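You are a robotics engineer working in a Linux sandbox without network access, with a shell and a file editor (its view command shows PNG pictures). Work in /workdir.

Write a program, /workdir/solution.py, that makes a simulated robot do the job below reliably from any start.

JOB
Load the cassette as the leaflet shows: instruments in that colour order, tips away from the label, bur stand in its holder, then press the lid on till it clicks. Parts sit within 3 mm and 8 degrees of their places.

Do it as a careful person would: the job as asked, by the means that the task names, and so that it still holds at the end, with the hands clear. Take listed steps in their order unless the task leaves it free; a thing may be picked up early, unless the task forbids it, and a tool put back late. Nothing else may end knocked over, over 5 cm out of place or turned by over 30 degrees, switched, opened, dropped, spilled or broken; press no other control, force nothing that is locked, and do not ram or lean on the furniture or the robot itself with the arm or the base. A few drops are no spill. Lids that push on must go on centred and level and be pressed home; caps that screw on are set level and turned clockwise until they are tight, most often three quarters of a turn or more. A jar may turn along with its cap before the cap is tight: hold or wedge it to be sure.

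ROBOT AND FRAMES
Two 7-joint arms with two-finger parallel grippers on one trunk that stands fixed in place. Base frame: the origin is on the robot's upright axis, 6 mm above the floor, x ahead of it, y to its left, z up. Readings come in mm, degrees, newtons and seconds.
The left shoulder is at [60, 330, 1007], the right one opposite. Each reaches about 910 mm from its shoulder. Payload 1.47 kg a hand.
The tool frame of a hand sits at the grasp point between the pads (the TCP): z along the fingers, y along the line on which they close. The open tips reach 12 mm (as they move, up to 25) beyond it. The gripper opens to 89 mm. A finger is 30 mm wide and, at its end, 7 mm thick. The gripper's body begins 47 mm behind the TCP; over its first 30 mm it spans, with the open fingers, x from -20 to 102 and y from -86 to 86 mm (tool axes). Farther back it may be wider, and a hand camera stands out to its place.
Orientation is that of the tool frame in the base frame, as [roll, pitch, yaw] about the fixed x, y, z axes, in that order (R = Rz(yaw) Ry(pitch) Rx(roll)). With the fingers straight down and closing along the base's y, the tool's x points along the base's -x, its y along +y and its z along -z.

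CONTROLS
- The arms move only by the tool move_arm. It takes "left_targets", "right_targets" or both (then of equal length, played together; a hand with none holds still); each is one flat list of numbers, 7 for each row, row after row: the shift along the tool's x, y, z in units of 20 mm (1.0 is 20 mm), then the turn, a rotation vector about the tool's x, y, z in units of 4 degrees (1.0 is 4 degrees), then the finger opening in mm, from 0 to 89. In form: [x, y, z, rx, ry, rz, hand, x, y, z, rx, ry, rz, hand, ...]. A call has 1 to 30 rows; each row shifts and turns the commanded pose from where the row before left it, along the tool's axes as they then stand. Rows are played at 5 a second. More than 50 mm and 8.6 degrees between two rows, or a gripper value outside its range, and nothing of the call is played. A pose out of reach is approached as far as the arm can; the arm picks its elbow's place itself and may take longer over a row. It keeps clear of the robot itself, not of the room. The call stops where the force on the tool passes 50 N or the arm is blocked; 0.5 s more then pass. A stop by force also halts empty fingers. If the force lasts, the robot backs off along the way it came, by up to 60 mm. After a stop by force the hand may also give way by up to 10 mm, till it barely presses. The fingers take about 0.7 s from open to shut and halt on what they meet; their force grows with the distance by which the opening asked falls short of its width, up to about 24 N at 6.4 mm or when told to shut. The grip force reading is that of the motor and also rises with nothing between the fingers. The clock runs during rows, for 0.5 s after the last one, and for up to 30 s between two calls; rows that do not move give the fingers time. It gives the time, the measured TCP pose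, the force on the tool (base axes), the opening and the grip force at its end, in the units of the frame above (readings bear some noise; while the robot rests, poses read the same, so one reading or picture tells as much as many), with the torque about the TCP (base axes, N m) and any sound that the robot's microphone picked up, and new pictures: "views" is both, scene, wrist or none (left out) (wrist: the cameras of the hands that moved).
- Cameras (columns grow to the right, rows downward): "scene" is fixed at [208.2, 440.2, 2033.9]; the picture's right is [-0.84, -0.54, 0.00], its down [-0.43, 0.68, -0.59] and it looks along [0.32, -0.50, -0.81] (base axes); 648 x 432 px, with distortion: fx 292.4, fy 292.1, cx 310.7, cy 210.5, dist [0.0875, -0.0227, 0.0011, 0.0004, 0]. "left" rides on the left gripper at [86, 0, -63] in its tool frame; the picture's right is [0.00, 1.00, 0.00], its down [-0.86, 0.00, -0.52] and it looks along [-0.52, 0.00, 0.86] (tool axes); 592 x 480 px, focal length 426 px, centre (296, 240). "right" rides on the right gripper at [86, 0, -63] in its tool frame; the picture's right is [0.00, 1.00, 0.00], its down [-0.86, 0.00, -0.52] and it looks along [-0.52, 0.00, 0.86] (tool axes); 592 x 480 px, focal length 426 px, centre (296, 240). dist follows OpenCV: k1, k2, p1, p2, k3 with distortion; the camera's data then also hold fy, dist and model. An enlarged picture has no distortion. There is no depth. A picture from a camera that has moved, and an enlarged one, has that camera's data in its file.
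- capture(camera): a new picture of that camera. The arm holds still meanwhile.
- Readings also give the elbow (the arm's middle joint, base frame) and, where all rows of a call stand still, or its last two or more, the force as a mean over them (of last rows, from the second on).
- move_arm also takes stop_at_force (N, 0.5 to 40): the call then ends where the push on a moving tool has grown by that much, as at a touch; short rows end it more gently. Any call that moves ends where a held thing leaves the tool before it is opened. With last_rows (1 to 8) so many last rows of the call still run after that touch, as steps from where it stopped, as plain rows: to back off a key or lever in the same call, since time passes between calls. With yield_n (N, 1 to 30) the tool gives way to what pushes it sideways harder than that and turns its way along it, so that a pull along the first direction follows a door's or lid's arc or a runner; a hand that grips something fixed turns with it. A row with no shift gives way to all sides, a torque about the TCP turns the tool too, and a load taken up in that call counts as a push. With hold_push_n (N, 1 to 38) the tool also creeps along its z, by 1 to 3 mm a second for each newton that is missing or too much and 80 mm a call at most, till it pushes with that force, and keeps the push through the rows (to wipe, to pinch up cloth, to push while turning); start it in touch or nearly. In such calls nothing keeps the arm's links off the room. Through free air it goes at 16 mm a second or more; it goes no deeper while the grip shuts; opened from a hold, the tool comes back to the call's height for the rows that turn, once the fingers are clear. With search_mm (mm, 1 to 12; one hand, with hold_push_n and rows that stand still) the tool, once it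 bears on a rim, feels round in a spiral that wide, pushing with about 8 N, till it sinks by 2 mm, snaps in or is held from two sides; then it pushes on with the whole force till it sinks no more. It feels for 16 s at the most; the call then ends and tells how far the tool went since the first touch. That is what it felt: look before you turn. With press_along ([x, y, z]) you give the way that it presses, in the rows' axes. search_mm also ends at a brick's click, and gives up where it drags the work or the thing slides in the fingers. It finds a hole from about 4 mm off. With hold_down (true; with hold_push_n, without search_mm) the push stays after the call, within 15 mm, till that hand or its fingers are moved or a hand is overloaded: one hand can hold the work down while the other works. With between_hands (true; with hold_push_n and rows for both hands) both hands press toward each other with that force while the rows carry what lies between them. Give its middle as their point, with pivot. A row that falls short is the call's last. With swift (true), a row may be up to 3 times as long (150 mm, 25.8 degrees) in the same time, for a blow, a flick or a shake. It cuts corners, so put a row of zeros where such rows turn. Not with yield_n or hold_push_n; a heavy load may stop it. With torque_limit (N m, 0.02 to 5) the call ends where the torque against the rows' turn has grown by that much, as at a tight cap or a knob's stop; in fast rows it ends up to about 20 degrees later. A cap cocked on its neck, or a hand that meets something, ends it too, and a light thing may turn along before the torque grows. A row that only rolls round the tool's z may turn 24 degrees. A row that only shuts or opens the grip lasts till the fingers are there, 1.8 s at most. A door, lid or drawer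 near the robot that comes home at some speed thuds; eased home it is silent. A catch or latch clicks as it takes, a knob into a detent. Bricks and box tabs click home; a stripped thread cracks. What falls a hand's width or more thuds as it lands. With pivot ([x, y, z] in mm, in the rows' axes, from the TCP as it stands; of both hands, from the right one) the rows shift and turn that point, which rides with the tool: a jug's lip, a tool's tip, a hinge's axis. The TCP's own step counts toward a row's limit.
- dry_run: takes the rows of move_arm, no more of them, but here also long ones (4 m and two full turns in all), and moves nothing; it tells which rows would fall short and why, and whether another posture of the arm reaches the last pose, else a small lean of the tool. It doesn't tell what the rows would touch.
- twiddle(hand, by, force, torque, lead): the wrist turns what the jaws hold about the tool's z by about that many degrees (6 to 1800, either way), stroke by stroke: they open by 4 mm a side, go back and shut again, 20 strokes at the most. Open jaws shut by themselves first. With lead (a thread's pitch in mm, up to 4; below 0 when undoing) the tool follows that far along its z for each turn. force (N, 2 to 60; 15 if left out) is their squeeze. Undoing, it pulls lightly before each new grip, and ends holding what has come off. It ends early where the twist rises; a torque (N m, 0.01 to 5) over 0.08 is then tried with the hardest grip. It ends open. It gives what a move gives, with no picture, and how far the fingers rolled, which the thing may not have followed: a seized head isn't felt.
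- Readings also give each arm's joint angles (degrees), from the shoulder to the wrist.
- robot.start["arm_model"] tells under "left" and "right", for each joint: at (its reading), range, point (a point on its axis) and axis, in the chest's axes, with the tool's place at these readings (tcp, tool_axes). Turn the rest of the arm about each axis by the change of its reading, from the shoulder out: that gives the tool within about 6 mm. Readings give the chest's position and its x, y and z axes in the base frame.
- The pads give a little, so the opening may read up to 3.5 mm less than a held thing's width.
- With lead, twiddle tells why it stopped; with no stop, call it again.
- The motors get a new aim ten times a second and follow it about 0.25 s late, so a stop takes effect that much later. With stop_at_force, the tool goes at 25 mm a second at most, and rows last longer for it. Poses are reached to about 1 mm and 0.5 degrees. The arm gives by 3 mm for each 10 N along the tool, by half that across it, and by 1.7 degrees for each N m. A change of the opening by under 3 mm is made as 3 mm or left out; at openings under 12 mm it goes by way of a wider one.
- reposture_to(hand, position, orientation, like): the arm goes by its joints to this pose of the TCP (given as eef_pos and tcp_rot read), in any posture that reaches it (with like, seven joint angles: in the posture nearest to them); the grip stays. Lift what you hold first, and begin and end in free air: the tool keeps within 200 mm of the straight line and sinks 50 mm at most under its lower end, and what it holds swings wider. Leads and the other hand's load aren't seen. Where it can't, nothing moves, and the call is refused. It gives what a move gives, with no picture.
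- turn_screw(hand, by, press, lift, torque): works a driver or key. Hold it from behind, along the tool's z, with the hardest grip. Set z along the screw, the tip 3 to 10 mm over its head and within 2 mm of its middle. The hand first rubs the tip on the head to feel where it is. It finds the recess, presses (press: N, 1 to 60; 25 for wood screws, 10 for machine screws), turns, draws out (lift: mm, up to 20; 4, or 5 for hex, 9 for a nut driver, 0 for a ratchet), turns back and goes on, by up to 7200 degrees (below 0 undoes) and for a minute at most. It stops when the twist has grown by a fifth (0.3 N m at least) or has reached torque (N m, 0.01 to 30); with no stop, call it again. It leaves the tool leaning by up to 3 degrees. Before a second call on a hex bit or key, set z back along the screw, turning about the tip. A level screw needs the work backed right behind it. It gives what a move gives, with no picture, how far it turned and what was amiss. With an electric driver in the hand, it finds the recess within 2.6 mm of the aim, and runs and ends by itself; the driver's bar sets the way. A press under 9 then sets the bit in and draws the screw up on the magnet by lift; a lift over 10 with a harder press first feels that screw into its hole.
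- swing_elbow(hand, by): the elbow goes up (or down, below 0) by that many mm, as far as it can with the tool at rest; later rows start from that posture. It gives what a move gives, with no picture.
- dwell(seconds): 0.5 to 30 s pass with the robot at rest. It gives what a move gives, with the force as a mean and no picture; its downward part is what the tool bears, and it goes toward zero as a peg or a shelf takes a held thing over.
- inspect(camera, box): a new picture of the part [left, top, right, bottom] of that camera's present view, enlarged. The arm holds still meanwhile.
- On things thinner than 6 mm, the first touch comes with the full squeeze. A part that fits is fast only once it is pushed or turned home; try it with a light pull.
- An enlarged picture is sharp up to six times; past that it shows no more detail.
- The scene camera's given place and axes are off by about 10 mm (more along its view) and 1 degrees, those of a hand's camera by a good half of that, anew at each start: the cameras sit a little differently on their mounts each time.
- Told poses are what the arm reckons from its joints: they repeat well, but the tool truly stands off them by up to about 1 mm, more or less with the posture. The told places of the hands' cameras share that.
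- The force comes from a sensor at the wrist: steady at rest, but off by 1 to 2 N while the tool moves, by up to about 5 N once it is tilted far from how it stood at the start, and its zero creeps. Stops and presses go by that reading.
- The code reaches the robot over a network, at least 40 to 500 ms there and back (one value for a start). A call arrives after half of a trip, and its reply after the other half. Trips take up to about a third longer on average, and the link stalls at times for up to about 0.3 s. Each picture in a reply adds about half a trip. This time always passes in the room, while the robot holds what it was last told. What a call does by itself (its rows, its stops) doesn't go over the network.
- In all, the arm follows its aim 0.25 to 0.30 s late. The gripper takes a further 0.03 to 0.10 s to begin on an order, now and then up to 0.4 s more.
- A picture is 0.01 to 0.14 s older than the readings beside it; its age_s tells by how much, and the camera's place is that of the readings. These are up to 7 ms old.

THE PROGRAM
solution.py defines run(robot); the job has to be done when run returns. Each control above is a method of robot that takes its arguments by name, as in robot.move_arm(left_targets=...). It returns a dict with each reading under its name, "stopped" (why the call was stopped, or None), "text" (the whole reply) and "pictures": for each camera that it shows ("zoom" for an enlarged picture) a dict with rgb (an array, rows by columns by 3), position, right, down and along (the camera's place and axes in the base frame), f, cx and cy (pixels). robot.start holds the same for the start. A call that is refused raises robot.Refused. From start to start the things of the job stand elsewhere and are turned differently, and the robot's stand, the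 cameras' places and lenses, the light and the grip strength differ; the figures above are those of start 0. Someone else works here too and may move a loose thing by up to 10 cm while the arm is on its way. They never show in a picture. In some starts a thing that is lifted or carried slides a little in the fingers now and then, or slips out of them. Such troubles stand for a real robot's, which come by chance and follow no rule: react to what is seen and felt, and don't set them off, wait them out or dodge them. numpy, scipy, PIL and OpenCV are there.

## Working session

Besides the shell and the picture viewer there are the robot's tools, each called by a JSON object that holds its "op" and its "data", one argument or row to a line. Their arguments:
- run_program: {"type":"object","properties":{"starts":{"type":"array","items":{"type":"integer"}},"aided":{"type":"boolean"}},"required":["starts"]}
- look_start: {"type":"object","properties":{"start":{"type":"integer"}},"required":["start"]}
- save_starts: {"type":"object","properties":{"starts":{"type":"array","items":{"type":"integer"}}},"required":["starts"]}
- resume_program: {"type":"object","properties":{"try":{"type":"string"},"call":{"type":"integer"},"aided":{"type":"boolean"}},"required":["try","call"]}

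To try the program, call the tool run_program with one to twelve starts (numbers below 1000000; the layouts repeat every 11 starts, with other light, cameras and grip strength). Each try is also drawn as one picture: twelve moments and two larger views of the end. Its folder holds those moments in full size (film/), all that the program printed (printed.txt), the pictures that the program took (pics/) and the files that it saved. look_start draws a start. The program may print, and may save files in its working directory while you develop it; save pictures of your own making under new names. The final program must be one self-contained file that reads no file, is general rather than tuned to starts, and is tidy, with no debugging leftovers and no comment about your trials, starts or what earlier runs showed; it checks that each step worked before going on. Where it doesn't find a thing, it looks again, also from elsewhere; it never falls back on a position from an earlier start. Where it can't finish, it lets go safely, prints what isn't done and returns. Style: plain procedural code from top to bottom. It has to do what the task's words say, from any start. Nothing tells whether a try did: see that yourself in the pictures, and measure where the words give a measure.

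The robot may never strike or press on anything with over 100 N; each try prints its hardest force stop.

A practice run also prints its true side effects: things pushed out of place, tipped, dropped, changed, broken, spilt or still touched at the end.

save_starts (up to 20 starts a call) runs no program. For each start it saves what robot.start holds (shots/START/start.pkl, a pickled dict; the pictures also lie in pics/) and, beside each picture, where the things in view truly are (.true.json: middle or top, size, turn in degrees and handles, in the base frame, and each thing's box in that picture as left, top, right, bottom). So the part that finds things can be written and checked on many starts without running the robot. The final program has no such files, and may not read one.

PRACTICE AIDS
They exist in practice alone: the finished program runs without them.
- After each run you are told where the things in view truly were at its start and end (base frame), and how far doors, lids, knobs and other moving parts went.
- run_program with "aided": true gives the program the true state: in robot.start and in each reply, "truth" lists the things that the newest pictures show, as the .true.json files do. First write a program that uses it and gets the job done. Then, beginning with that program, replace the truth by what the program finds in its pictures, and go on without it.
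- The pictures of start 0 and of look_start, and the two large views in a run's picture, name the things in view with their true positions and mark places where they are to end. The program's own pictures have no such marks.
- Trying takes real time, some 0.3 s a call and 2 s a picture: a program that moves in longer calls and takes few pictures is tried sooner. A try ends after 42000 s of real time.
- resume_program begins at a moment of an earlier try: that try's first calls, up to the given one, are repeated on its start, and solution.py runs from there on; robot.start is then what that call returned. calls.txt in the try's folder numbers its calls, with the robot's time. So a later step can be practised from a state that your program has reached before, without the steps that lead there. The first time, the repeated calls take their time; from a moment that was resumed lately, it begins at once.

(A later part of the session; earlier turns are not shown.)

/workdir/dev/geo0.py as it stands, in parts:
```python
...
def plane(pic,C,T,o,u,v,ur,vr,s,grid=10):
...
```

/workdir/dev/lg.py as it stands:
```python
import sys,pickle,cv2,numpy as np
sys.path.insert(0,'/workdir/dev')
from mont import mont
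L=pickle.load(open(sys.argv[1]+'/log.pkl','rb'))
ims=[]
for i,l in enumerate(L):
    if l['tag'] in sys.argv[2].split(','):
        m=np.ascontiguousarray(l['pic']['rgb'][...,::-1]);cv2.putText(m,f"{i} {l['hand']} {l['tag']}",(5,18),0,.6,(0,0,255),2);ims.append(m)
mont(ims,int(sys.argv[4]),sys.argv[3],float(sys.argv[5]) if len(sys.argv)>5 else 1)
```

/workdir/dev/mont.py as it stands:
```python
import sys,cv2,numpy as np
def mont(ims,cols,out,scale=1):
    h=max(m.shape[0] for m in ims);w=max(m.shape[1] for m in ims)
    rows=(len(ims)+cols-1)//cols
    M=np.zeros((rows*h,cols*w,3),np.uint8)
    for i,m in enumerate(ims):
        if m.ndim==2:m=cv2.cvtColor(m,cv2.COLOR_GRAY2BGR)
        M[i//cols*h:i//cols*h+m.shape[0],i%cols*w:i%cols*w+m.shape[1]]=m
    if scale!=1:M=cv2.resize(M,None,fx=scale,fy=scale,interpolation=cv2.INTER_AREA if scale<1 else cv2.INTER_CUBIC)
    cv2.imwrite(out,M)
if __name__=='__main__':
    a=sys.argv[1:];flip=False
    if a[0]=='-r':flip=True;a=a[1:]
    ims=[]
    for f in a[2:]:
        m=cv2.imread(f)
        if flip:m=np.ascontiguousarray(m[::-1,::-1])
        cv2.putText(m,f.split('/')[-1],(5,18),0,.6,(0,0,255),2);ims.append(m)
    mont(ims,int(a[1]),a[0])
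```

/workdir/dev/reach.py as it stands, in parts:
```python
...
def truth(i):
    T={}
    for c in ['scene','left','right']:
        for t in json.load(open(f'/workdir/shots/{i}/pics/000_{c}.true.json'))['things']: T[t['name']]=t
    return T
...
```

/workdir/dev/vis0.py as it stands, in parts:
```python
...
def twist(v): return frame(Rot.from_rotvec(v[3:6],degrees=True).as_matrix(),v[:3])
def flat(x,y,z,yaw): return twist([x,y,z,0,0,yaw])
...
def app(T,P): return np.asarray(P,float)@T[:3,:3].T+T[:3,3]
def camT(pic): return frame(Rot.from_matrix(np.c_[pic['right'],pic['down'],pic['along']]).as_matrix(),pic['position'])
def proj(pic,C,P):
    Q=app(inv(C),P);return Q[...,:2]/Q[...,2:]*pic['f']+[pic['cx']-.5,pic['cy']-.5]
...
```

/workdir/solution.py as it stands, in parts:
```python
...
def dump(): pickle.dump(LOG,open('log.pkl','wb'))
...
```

```bash
cd /workdir/dev; cat > geo1.py <<'E'
from geo0 import *
L=pickle.load(open('../runs/003_start2/log.pkl','rb'));K=twist([0.5,1.9,1.4,-0.14,0.19,-0.65])
tr={t['name'].split()[0]:t for t in L[13]['truth']}
for n,t in tr.items():print(n,t['centre'],t['size'],t['yaw'],t['foot_top_z'])
ims=[]
for n in['orange','pink','yellow','red','black','blue','purple','green']:
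    t=tr[n];T=flat(*t['centre'][:2],765,t['yaw'])
    ims.append(np.max([plane(L[z]['pic'],camT(L[z]['pic'])@K,T,[0,0,0],[0,1,0],[-1,0,0],(-92,92),(-13,13),10,5) for z in range(14,18)],0))
cv2.imwrite('/tmp/a.png',np.vstack(ims[:6]))
E
python3 geo1.py
```

```text
open [689.0, 23.0, 763.0] [270.0, 190.0, 34.0] -95.0 [746.0, 780.0]
blue [691.0, 328.0, 751.0] [215.0, 315.0, 10.0] -74.0 [746.0, 756.0]
yellow [636.0, -255.0, 765.0] [12.0, 13.0, 167.0] 0.0 [759.0, 772.0]
green [791.0, -255.0, 765.0] [12.0, 13.0, 167.0] -180.0 [759.0, 772.0]
orange [574.0, -254.0, 766.0] [12.0, 12.0, 165.0] -180.0 [760.0, 772.0]
red [667.0, -257.0, 766.0] [12.0, 12.0, 164.0] 0.0 [760.0, 772.0]
purple [760.0, -257.0, 766.0] [12.0, 12.0, 164.0] 0.0 [760.0, 772.0]
pink [605.0, -255.0, 766.0] [12.0, 12.0, 167.0] -180.0 [760.0, 772.0]
black [698.0, -255.0, 766.0] [12.0, 12.0, 167.0] -180.0 [760.0, 772.0]
gold [835.0, -255.0, 762.0] [24.0, 50.0, 25.0] 0.0 [750.0, 775.0]
cassette [691.0, 328.0, 765.0] [276.0, 196.0, 30.0] 16.0 [750.0, 780.0]
white [707.0, -255.0, 756.0] [215.0, 315.0, 21.0] -90.0 [746.0, 767.0]
```

View /tmp/a.png

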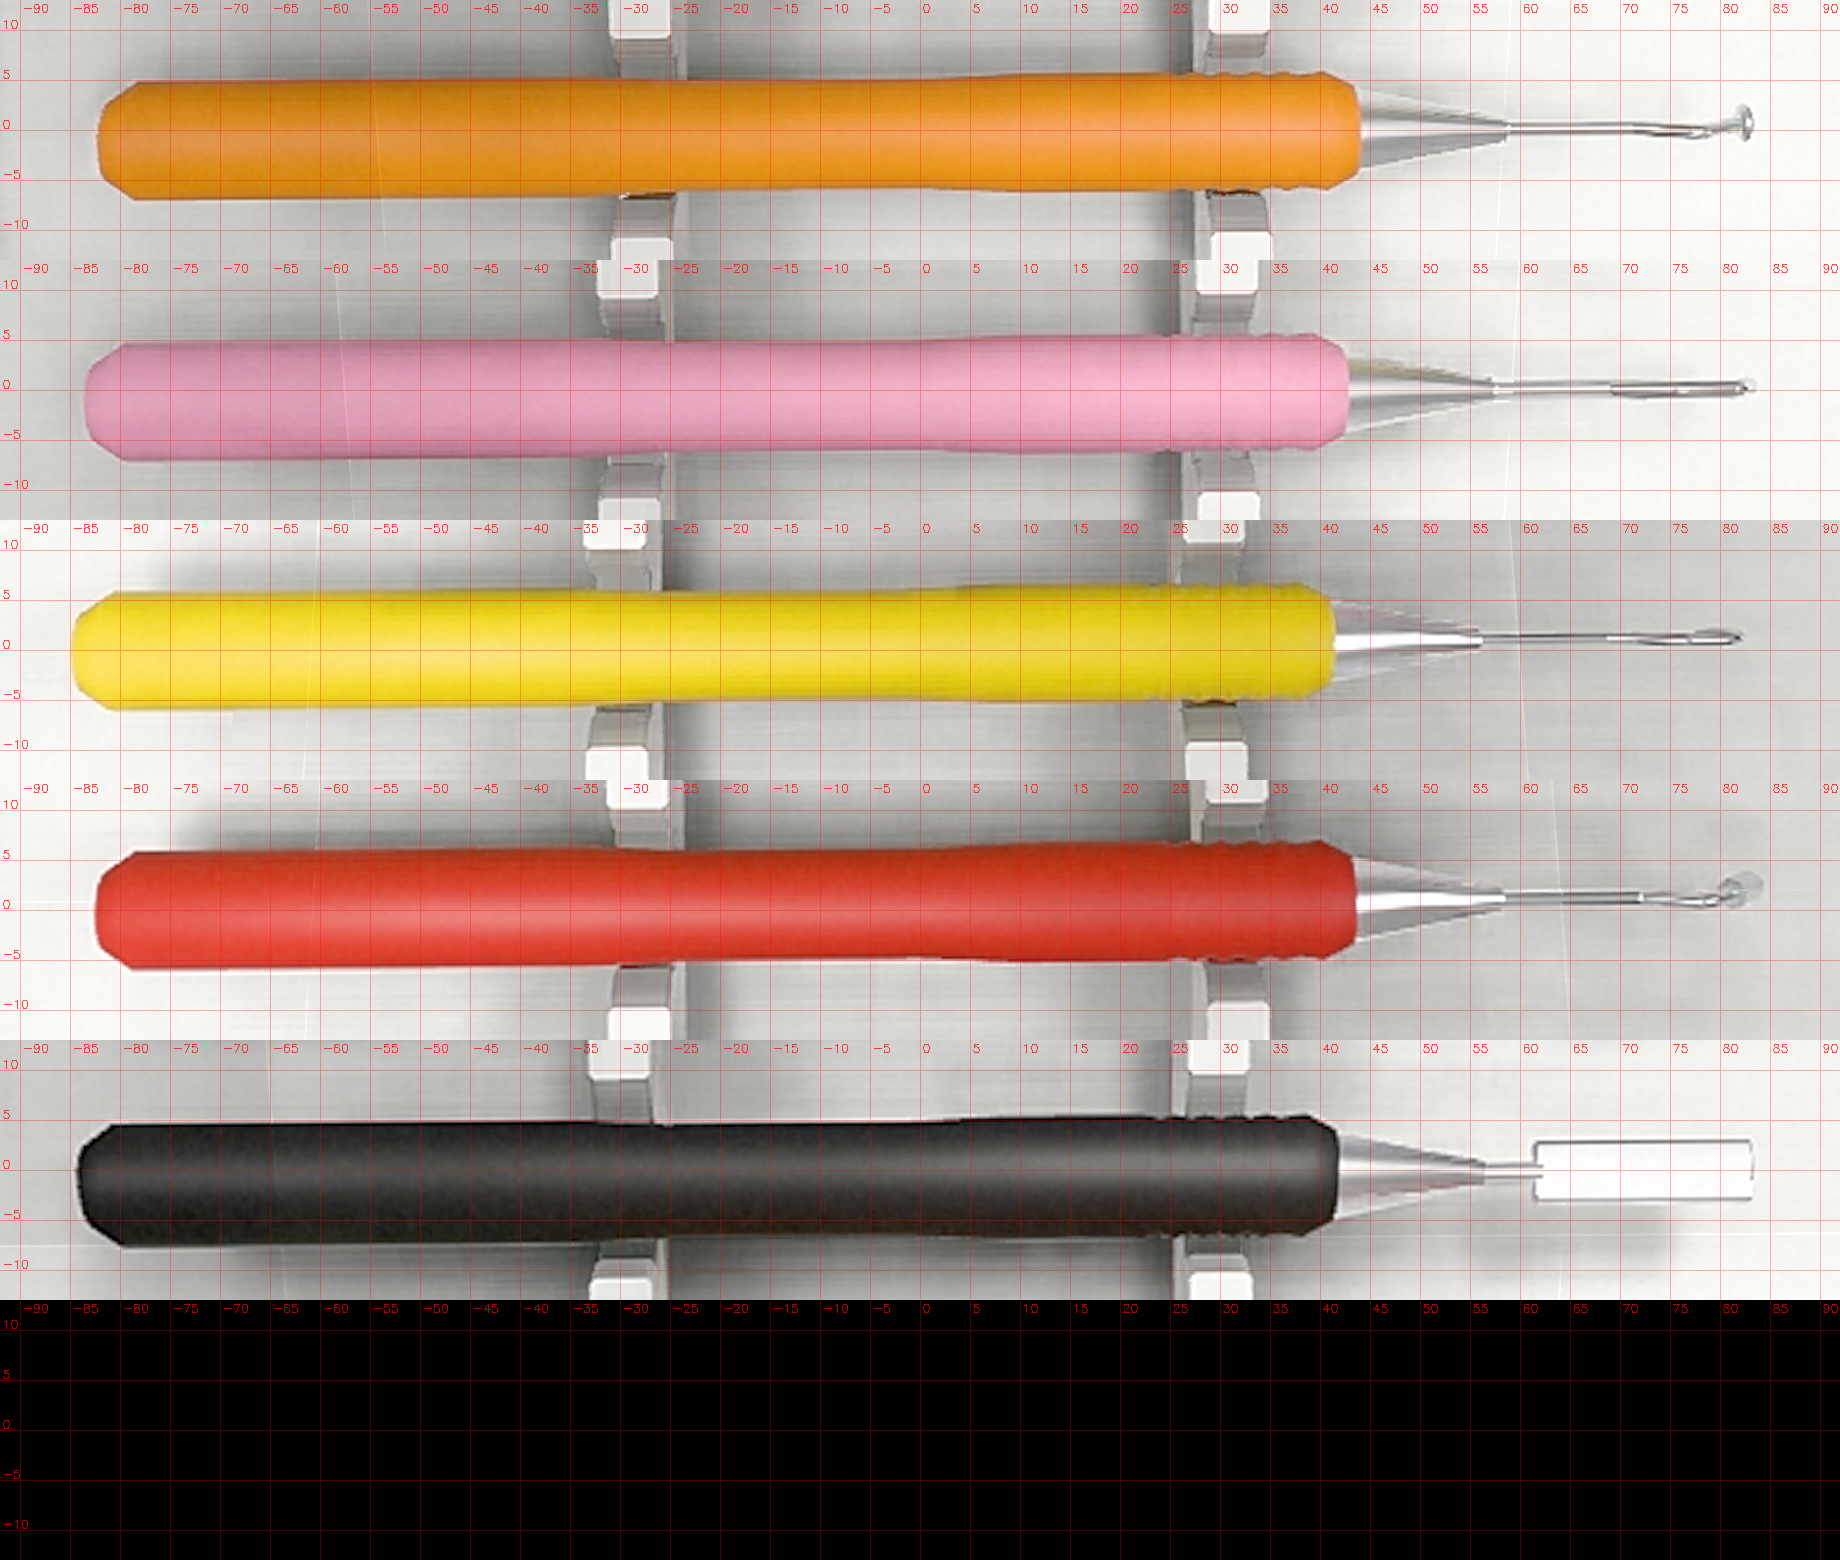

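```bash
cd /workdir/dev; cat > col0.py <<'E'
from vis0 import *
from reach import truth
import collections
D=collections.defaultdict(list)
for i in range(20):
    s=pickle.load(open(f'../shots/{i}/start.pkl','rb'));T=truth(i)
    for cam in('left','right'):
        pic=s['pictures'][cam];C=camT(pic);hsv=cv2.cvtColor(cv2.GaussianBlur(pic['rgb'].astype('f4')/255,(0,0),.8),cv2.COLOR_RGB2HSV)
        for n,t in list(T.items())[1:10]:
            U=flat(*t['centre'],t['yaw']);n=n.split()[0]
            P=np.stack(np.meshgrid(np.arange(-12,12.1,1),np.arange(-70,25,3) if n!='gold' else np.arange(-15,15),[0]),-1)[:,:,0]
            uv=proj(pic,C,app(U,P))
            if uv.min()<0 or uv[...,0].max()>591 or uv[...,1].max()>479:continue
            if ((uv[...,1]>335)&(np.abs(uv[...,0]-296)>150)).any():continue
            v=hsv[uv[...,1].round().astype(int),uv[...,0].round().astype(int)]
            sc=(v[...,1]*v[...,2] if n!='black' else -v[...,2]).mean(0);k=np.convolve(sc,np.ones(9),'valid').argmax()
            v=v[:,k+1:k+8].reshape(-1,3).copy();v[:,0]=(v[:,0]+60)%360-60
            D[n].append(np.r_[np.median(v,0),np.percentile(v[:,1],10),np.percentile(v[:,2],90)])
for n,v in D.items(): v=np.array(v);print(n,len(v),'min',v.min(0),'med',np.median(v,0),'max',v.max(0))
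for r in('003','004','005','006','007'):
  for l in pickle.load(open(f'../runs/{r}_start2/log.pkl','rb'))[::4]:
    h=l['hand'];p,R=l['pose'];k=-1 if h=='left' else 1
    v=p-247*R[:,2]-[60,-330*k,1007];f=v/np.linalg.norm(v)+[0,0,-.45];f=R.T@f
    print(r,h[0],np.round(l['q']),round(-k*np.degrees(np.arctan2(f[1],f[0]))),round(np.degrees(np.arccos(-R[2,2]))))
E
python3 col0.py; python3 lg.py ../runs/004_start2 fing /tmp/a.png 4 0.6;python3 lg.py ../runs/005_start2 hover,held,after /tmp/b.png 8 0.42
```

```text
blue 17 min [217.    0.6   0.6   0.5   0.7] med [218.7   0.7   0.7   0.7   0.8] max [219.8   0.8   0.9   0.7   1. ]
yellow 17 min [40.4  0.7  0.8  0.6  0.9] med [47.8  0.8  0.9  0.7  1. ] max [53.3  0.8  1.   0.8  1. ]
green 16 min [116.4   0.5   0.6   0.4   0.6] med [135.    0.6   0.6   0.5   0.6] max [139.4   0.7   0.7   0.6   0.8]
orange 17 min [21.5  0.7  0.8  0.6  0.8] med [23.4  0.8  0.9  0.7  1. ] max [28.2  0.9  1.   0.8  1. ]
red 17 min [-0.2  0.7  0.7  0.6  0.8] med [1.2 0.8 0.8 0.7 0.9] max [3.2 0.8 0.9 0.8 1. ]
purple 17 min [261.7   0.5   0.5   0.5   0.6] med [269.8   0.6   0.7   0.5   0.7] max [295.3   0.6   0.8   0.6   0.9]
pink 17 min [-32.5   0.4   0.8   0.3   0.9] med [-21.9   0.4   0.9   0.4   1. ] max [-6.3  0.5  1.   0.4  1. ]
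black 17 min [-5.1  0.1  0.1  0.   0.1] med [210.7   0.2   0.1   0.1   0.2] max [273.9   0.4   0.2   0.3   0.3]
gold 15 min [32.4  0.6  0.5  0.5  0.5] med [45.   0.8  0.6  0.7  0.6] max [49.3  0.8  0.8  0.8  0.9]
003 l [  42.   34.  -20.   64.   -0.   61. -153.] -147 25
003 l [  42.   34.  -20.   64.   -0.   61. -153.] -147 25
003 l [  30.   59.  -12.   22.    8.   94. -156.] -153 6
003 l [ -17.   19.   20.   96.   -7.   66. -175.] -180 0
003 r [ 170.  -63. -122.   34.  -44.  110. -160.] -174 15
004 l [24. 45.  4. 53. -3. 72. -2.] -4 10
004 l [ 21.  27.   5. 107.  -2.  21.  -3.] -5 25
004 l [ 33.  27. -14.  92.  10.  48.  76.] 81 15
004 l [  16.   46.   23.   57.  -17.   80. -135.] -142 0
004 l [  16.   46.   23.   57.  -17.   80. -135.] -142 0
004 r [11. 31. 17. 88. -5. 41.  1.] -5 22
004 r [29. 29. -3. 86. -0. 48. 87.] 88 16
004 r [ -4.  34. -17. 103.  13.  44. -28.] -19 0
004 r [ -5.  34. -16. 102.  13.  45. -28.] -20 0
004 r [ 17.   8.  -8. 108.  65.  70.  71.] 88 59
004 r [ 17.   8.  -8. 108.  65.  70.  71.] 88 59
005 r [ 18.  38.  -7.  87. -15.  48. 114.] 112 17
005 r [ 26.  56.  17.  60. -17.  48.  50.] 42 18
005 r [ -3.  43.  33.  85. -14.  49.  -5.] -18 14
005 r [ 23.   4. -16. 145. -19.   6. 116.] 105 25
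005 r [-20.  47.  35.  87. -26.  57. -68.] -85 4
005 r [-12.  55.  30.  60. -23.  67. -75.] -87 5
005 r [ 25.  61.  11.  44. -14.  76.  39.] 36 4
005 r [ 17.  52.  14.  60. -12.  69.  35.] 30 0
005 r [ 12.  22.  -5. 107.   2.  51.  96.] 98 0
005 r [ -2.  70.  21.  43. -24.  54. -76.] -84 15
005 r [ 26.  67.   6.  23. -11.  99.  12.] 12 10
005 r [ 26.  67.   6.  23. -11.  99.  12.] 12 10
006 l [  7.  38. -10.  82.   7.  61.  12.] 16 0
006 l [  8.  37. -10.  83.   7.  60.  12.] 16 0
006 l [ 20.  59.  13.  51. -12.  72. -65.] -69 0
007 r [ 15.  50.  19.  65. -16.  67.  38.] 31 0
007 r [  2.  74.  12.  18.  -4. 111.  31.] 27 24
007 r [  2.  72.  12.  23.  -4. 109.  31.] 27 24
007 r [  2.  72.  12.  23.  -4. 109.  31.] 27 24
007 r [-15.  24.  10. 110.  44.  45.  62.] 75 34
007 r [ 85.  22. -68. 132.  20.  29. 175.] -166 16
007 l [-12.  62.   1.  20.  -2. 112.  12.] 12 15
```

View /tmp/b.png

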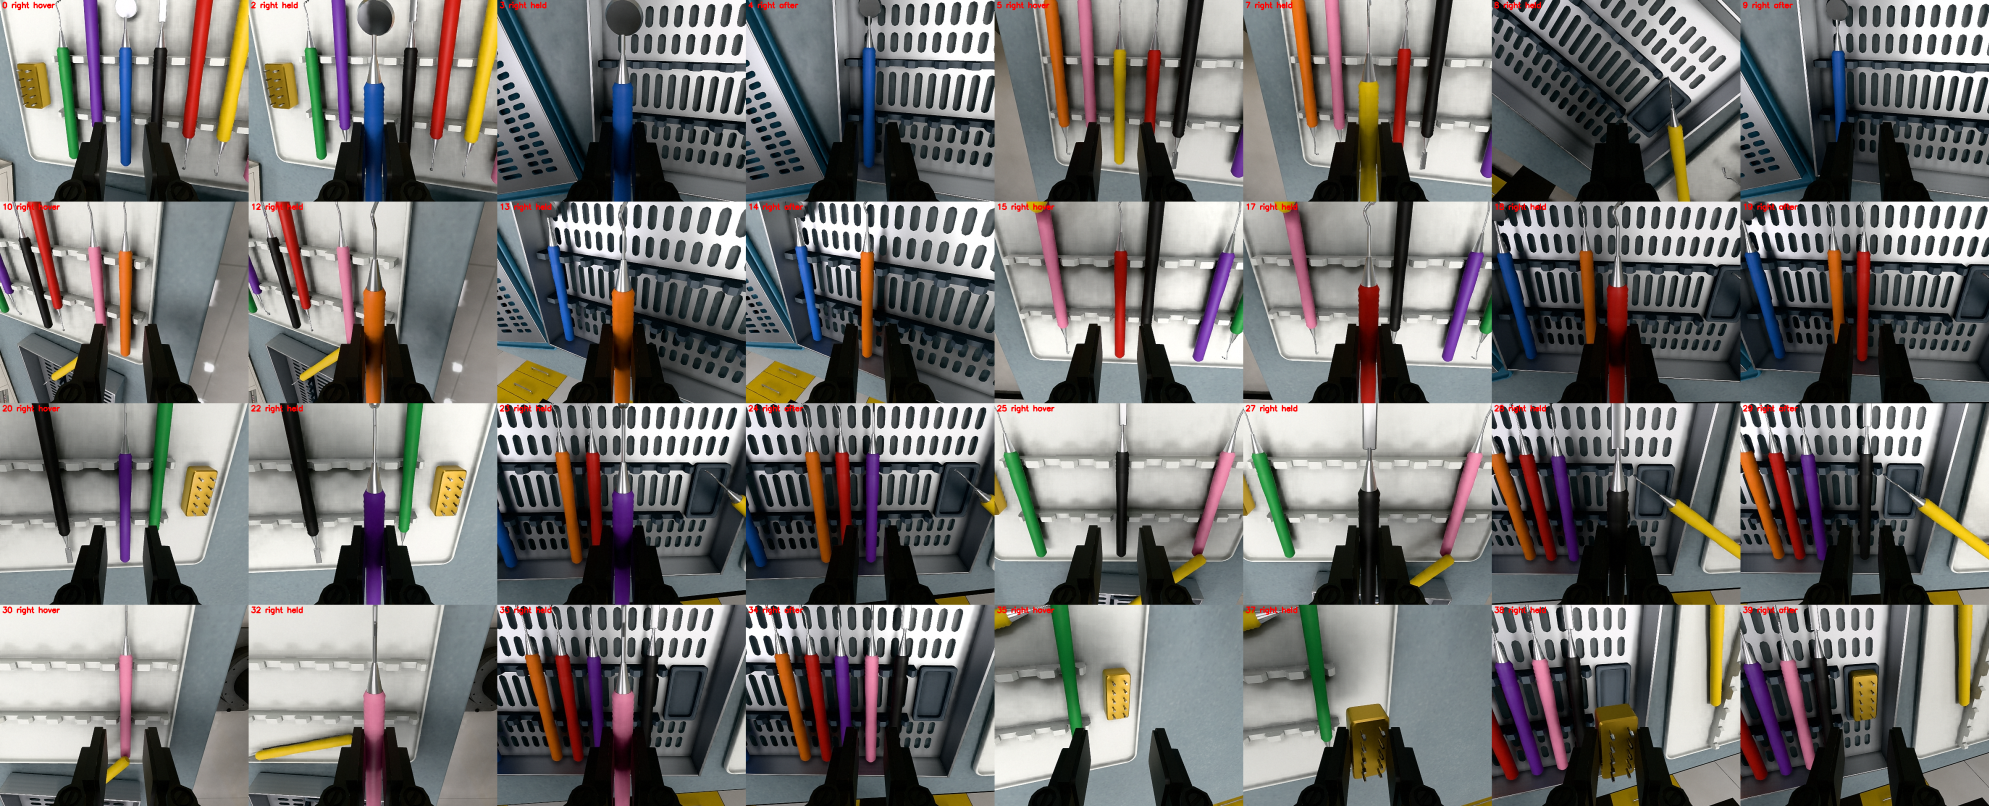

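```bash
mkdir -p /workdir/dev/parts; cd /workdir/dev; cat > parts/00_head.py <<'E'
"""Load the instrument cassette as its leaflet shows, then press the lid on.

Lengths are in mm, angles in degrees and poses are 4 x 4 matrices in the base frame.
"""
import itertools

import cv2
import numpy as np
from numpy.linalg import inv, norm
from scipy import ndimage
from scipy.optimize import least_squares
from scipy.spatial.transform import Rotation

SIDE = {"left": 1, "right": -1}
SHOULDER = {hand: np.array([60.0, 330.0 * side, 1007.0]) for hand, side in SIDE.items()}
CAMERA_AT = np.array([86.0, 0.0, -63.0])
CAMERA_ALONG = np.array([-0.5166, 0.0, 0.8563])
OPEN = 89.0
WRIST_LIMIT = 150
UP = np.array([0.0, 0.0, 1.0])

state = {}


# ---------------------------------------------------------------- geometry

def frame(rotation, position):
    pose = np.eye(4)
    pose[:3, :3], pose[:3, 3] = rotation, position
    return pose


def twist(x=0, y=0, z=0, rx=0, ry=0, rz=0):
    """The pose given by a shift and a rotation vector."""
    return frame(cv2.Rodrigues(np.radians([rx, ry, rz]))[0], [x, y, z])


def apply(pose, points):
    return np.asarray(points, float) @ pose[:3, :3].T + pose[:3, 3]


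def turn_of(pose):
    return Rotation.from_matrix(pose[:3, :3]).as_rotvec(degrees=True)


def bearing(vector):
    return np.degrees(np.arctan2(vector[1], vector[0]))


def direction(angle):
    return np.array([np.cos(np.radians(angle)), np.sin(np.radians(angle))])


def wrap(angle):
    return (angle + 180) % 360 - 180


def unit(vectors):
    return vectors / (norm(vectors, axis=-1, keepdims=True) + 1e-12)


def grid(xs, ys, zs):
    return np.array(list(itertools.product(xs, ys, zs)), float)


E
cat > parts/10_motion.py <<'E'
# ---------------------------------------------------------------- moving the arms

def tool_pose(position, lean, heading):
    """The fingers lean from straight down by the 2-vector lean; the camera is toward heading."""
    return twist(*position, lean[1], -lean[0]) @ twist(rz=heading) @ twist(rx=180)


def lean_and_heading(pose):
    lean = unit(pose[:2, 2]) * np.degrees(np.arccos(np.clip(-pose[2, 2], -1, 1)))
    return lean, bearing((twist(rx=-lean[1], ry=lean[0]) @ pose)[:, 0])


def wrist_offset(hand, poses):
    return poses[..., :3, 3] - 247 * poses[..., :3, 2] - SHOULDER[hand]


def slack(hand, poses):
    """How much farther the arm could stretch than these tool poses ask."""
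    offset = wrist_offset(hand, poses)
    along = (offset * poses[..., :3, 2]).sum(-1)
    across = np.sqrt(np.maximum((offset ** 2).sum(-1) - along ** 2, 0))
    return 648.8 - np.hypot(along, across - 76)


def wrist_angle(hand, poses):
    """About how far the last joint stands from its middle at these tool poses."""
    forearm = unit(wrist_offset(hand, poses)) - 0.45 * UP
    return np.degrees(np.arctan2((forearm * poses[..., :3, 1]).sum(-1),
                                 (forearm * poses[..., :3, 0]).sum(-1)))


def within_reach(hand, pose):
    """The pose, drawn toward the shoulder as far as the arm needs."""
    inward = unit(SHOULDER[hand][:2] - pose[:2, 3])
    for _ in range(4):
        pose = twist(*(inward * max(0, 6 - slack(hand, pose)))) @ pose
    return pose


def call(control, **arguments):
    reply = getattr(state["robot"], control)(**arguments)
    state["reading"].update(reply)
    return reply


def reading(hand, name):
    return np.array(state["reading"][f"{hand}_{name}"], float)


def tool(hand):
    rotation = Rotation.from_euler("xyz", reading(hand, "tcp_rot"), degrees=True)
    return frame(rotation.as_matrix(), reading(hand, "eef_pos"))


def is_at(hand, pose):
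    error = inv(pose) @ tool(hand)
    return norm(error[:3, 3]) < 3.5 and norm(turn_of(error)) < 2


def waypoints(hand, start, goal, step):
    """A straight path on which the tool turns the way round that the wrist allows."""
    ends = []
    for pose in (start, goal):
        lean, heading = lean_and_heading(pose)
        expected = bearing(pose[:3, 3] - SHOULDER[hand]) + wrist_angle(hand, pose)
        ends.append(np.r_[pose[:3, 3], lean, expected + wrap(heading - expected)])
    change = ends[1] - ends[0]
    count = int(max(norm(change[:3]) / step, norm(change[3:]) / min(7.0, step))) + 1
    return [tool_pose(v[:3], v[3:5], v[5]) for v in np.linspace(*ends, count + 1)[1:]]


def move(hand, *legs, gap=None, **options):
    """Follow legs given as (pose, mm a row). Returns the last reply."""
    if gap is not None:
        state["gap"][hand] = float(gap)
    path = [state["aim"][hand]]
    for pose, step in legs:
        path += waypoints(hand, path[-1], pose, step)
    steps = [inv(a) @ b for a, b in zip(path, path[1:])]
    rows = np.array([[*s[:3, 3] / 20, *turn_of(s) / 4, state["gap"][hand]] for s in steps])
    for first in range(0, len(rows), 30):
        targets = {f"{hand}_targets": rows[first:first + 30].ravel().tolist()}
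        reply = call("move_arm", **targets, **options)
        if reply["stopped"]:
            break
    on_track = not reply["stopped"] and is_at(hand, path[-1])
    state["aim"][hand] = path[-1] if on_track else tool(hand)
    return reply


def set_gap(hand, gap, rows=3):
    return move(hand, *[(state["aim"][hand], 1)] * rows, gap=gap)


def parking_pose(hand):
    return tool_pose([540, 600 * SIDE[hand], 1000], [0, 0], 30 * SIDE[hand])


def unfold(hand):
    """Go to the parking pose by the joints, into the posture with the elbow up."""
    pose = parking_pose(hand)
    angles = Rotation.from_matrix(pose[:3, :3]).as_euler("xyz", degrees=True)
    try:
        call("reposture_to", hand=hand, position=pose[:3, 3].tolist(),
             orientation=angles.tolist(), like=[-30, 30, 0, 80, 0, 70, 0])
    except state["robot"].Refused:
        move(hand, (pose, 40))
    state["aim"][hand] = pose if is_at(hand, pose) else tool(hand)


def park(hand):
    if not is_at(hand, parking_pose(hand)):
        here = state["aim"][hand]
        raised = within_reach(hand, twist(z=max(0, 950 - here[2, 3])) @ here)
        move(hand, (raised, 40), (parking_pose(hand), 45))
    if not is_at(hand, parking_pose(hand)):
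        unfold(hand)
    if norm(tool(hand)[:3, 3] - parking_pose(hand)[:3, 3]) > 60:
        raise RuntimeError(f"the {hand} arm cannot be moved out of the way")


def travel(hand, pose, gap=None):
    """Move through free air, with the other arm out of the way. Tells whether it arrived."""
    park("left" if hand == "right" else "right")
    for _ in range(2):
        reply = move(hand, (pose, 45), (pose, 45), gap=gap)
        if reply["stopped"] or is_at(hand, pose):
            break
    return is_at(hand, pose)


E
cat > wrap.py <<'E'


# ======== development wrapper ========
import pickle as _pk, time as _tm, traceback as _tb
_LOG=[]
class _Rec:
    def __init__(s,r): s._r=r; s.start=r.start; s.Refused=r.Refused
    def __getattr__(s,n):
        def f(**k):
            try: rep=getattr(s._r,n)(**k)
            except s._r.Refused as e:
                _LOG.append((n,k,str(e)));print('#%d REFUSED'%len(_LOG),n,str(e)[:200]);raise
            d=dict(rep);d['pictures']={c:dict(p,rgb=cv2.imencode('.png',p['rgb'])[1]) for c,p in (rep.get('pictures') or {}).items()}
            _LOG.append((n,k,d))
            if rep.get('stopped') or rep.get('heard'): print('#%d t=%.0f'%(len(_LOG),rep['t']),n,'STOP',str(rep.get('stopped'))[:60],'HEARD',rep.get('heard'))
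            return rep
        return f
def _fmt(v):
    if isinstance(v,np.ndarray):
        if v.shape==(4,4): return '<'+' '.join('%.1f'%x for x in np.r_[v[:3,3],Rotation.from_matrix(v[:3,:3]).as_euler('yxz',degrees=True)])+'>'
        return str(np.round(v,2).tolist()) if v.size<=8 else 'arr'
    if isinstance(v,dict): return 'pic' if 'rgb' in v else '{'+', '.join(f'{k}:{_fmt(x)}' for k,x in v.items())+'}'
    if isinstance(v,(list,tuple)): return '('+', '.join(_fmt(x) for x in v[:9])+')'
    if isinstance(v,(float,np.floating)): return '%.2f'%v
    return str(v)
_DEPTH=[0]
def _trace(name):
    g=globals()
    if name not in g: return
    f=g[name]
    def w(*a,**k):
        _DEPTH[0]+=1;t=_tm.process_time()
        try: r=f(*a,**k)
        finally: _DEPTH[0]-=1
        print('#%d'%len(_LOG),' '*_DEPTH[0]+name,' '.join(x for x in a if isinstance(x,str)),'->',_fmt(r),'[%.1fs]'%(_tm.process_time()-t));return r
    g[name]=w
for _n in TRACE: _trace(_n)
_run=run
def run(robot):
    try: _run(_Rec(robot))
    except Exception: print(_tb.format_exc())
    finally:
        print('END t',state['reading']['t'],'calls',len(_LOG),'cpu',round(_tm.process_time()))
        if not getattr(robot,'replaying',False) is True: _pk.dump((robot.start,_LOG),open('log.pkl','wb'))
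E
cat > build.py <<'E'
import sys,glob,os
D=os.path.dirname(os.path.abspath(__file__))
src=''.join(open(f).read() for f in sorted(glob.glob(D+'/parts/*.py'))).rstrip()+'\n'
open(D+'/sol.py','w').write(src)
if 'lib' in sys.argv: sys.exit()
if 'final' not in sys.argv:
    for f in sys.argv[1:]: src+='\n\n'+open(f).read()
    src+='\nTRACE=%r\n'%open(D+'/trace.txt').read().split()+open(D+'/wrap.py').read()
open(D+'/../solution.py','w').write(src)
E
echo travel > trace.txt
cat > exp1.py <<'E'
def run(robot):
    state.update(robot=robot,reading=dict(robot.start),gap={h:OPEN for h in SIDE})
    state['aim']={h:tool(h) for h in SIDE}
    for h in SIDE: unfold(h);print(reading(h,'joint angles'))
    for h,x,y,z,lean in[('right',730,-300,1170,31),('right',730,0,1170,31),('right',760,-200,1150,65),('left',730,300,1170,31),('left',760,150,1150,65)]:
        az=bearing(np.array([x,y,z])-SHOULDER[h]);T=tool_pose([x,y,z],lean*direction(az),az)@twist(*-CAMERA_AT)
        travel(h,T);print(slack(h,T),reading(h,'joint angles'));call('capture',camera=h)
E
python3 build.py exp1.py; df -h /workdir | tail -1
```

```text
/dev/vda        252G  1.8G   80G   3% /
```

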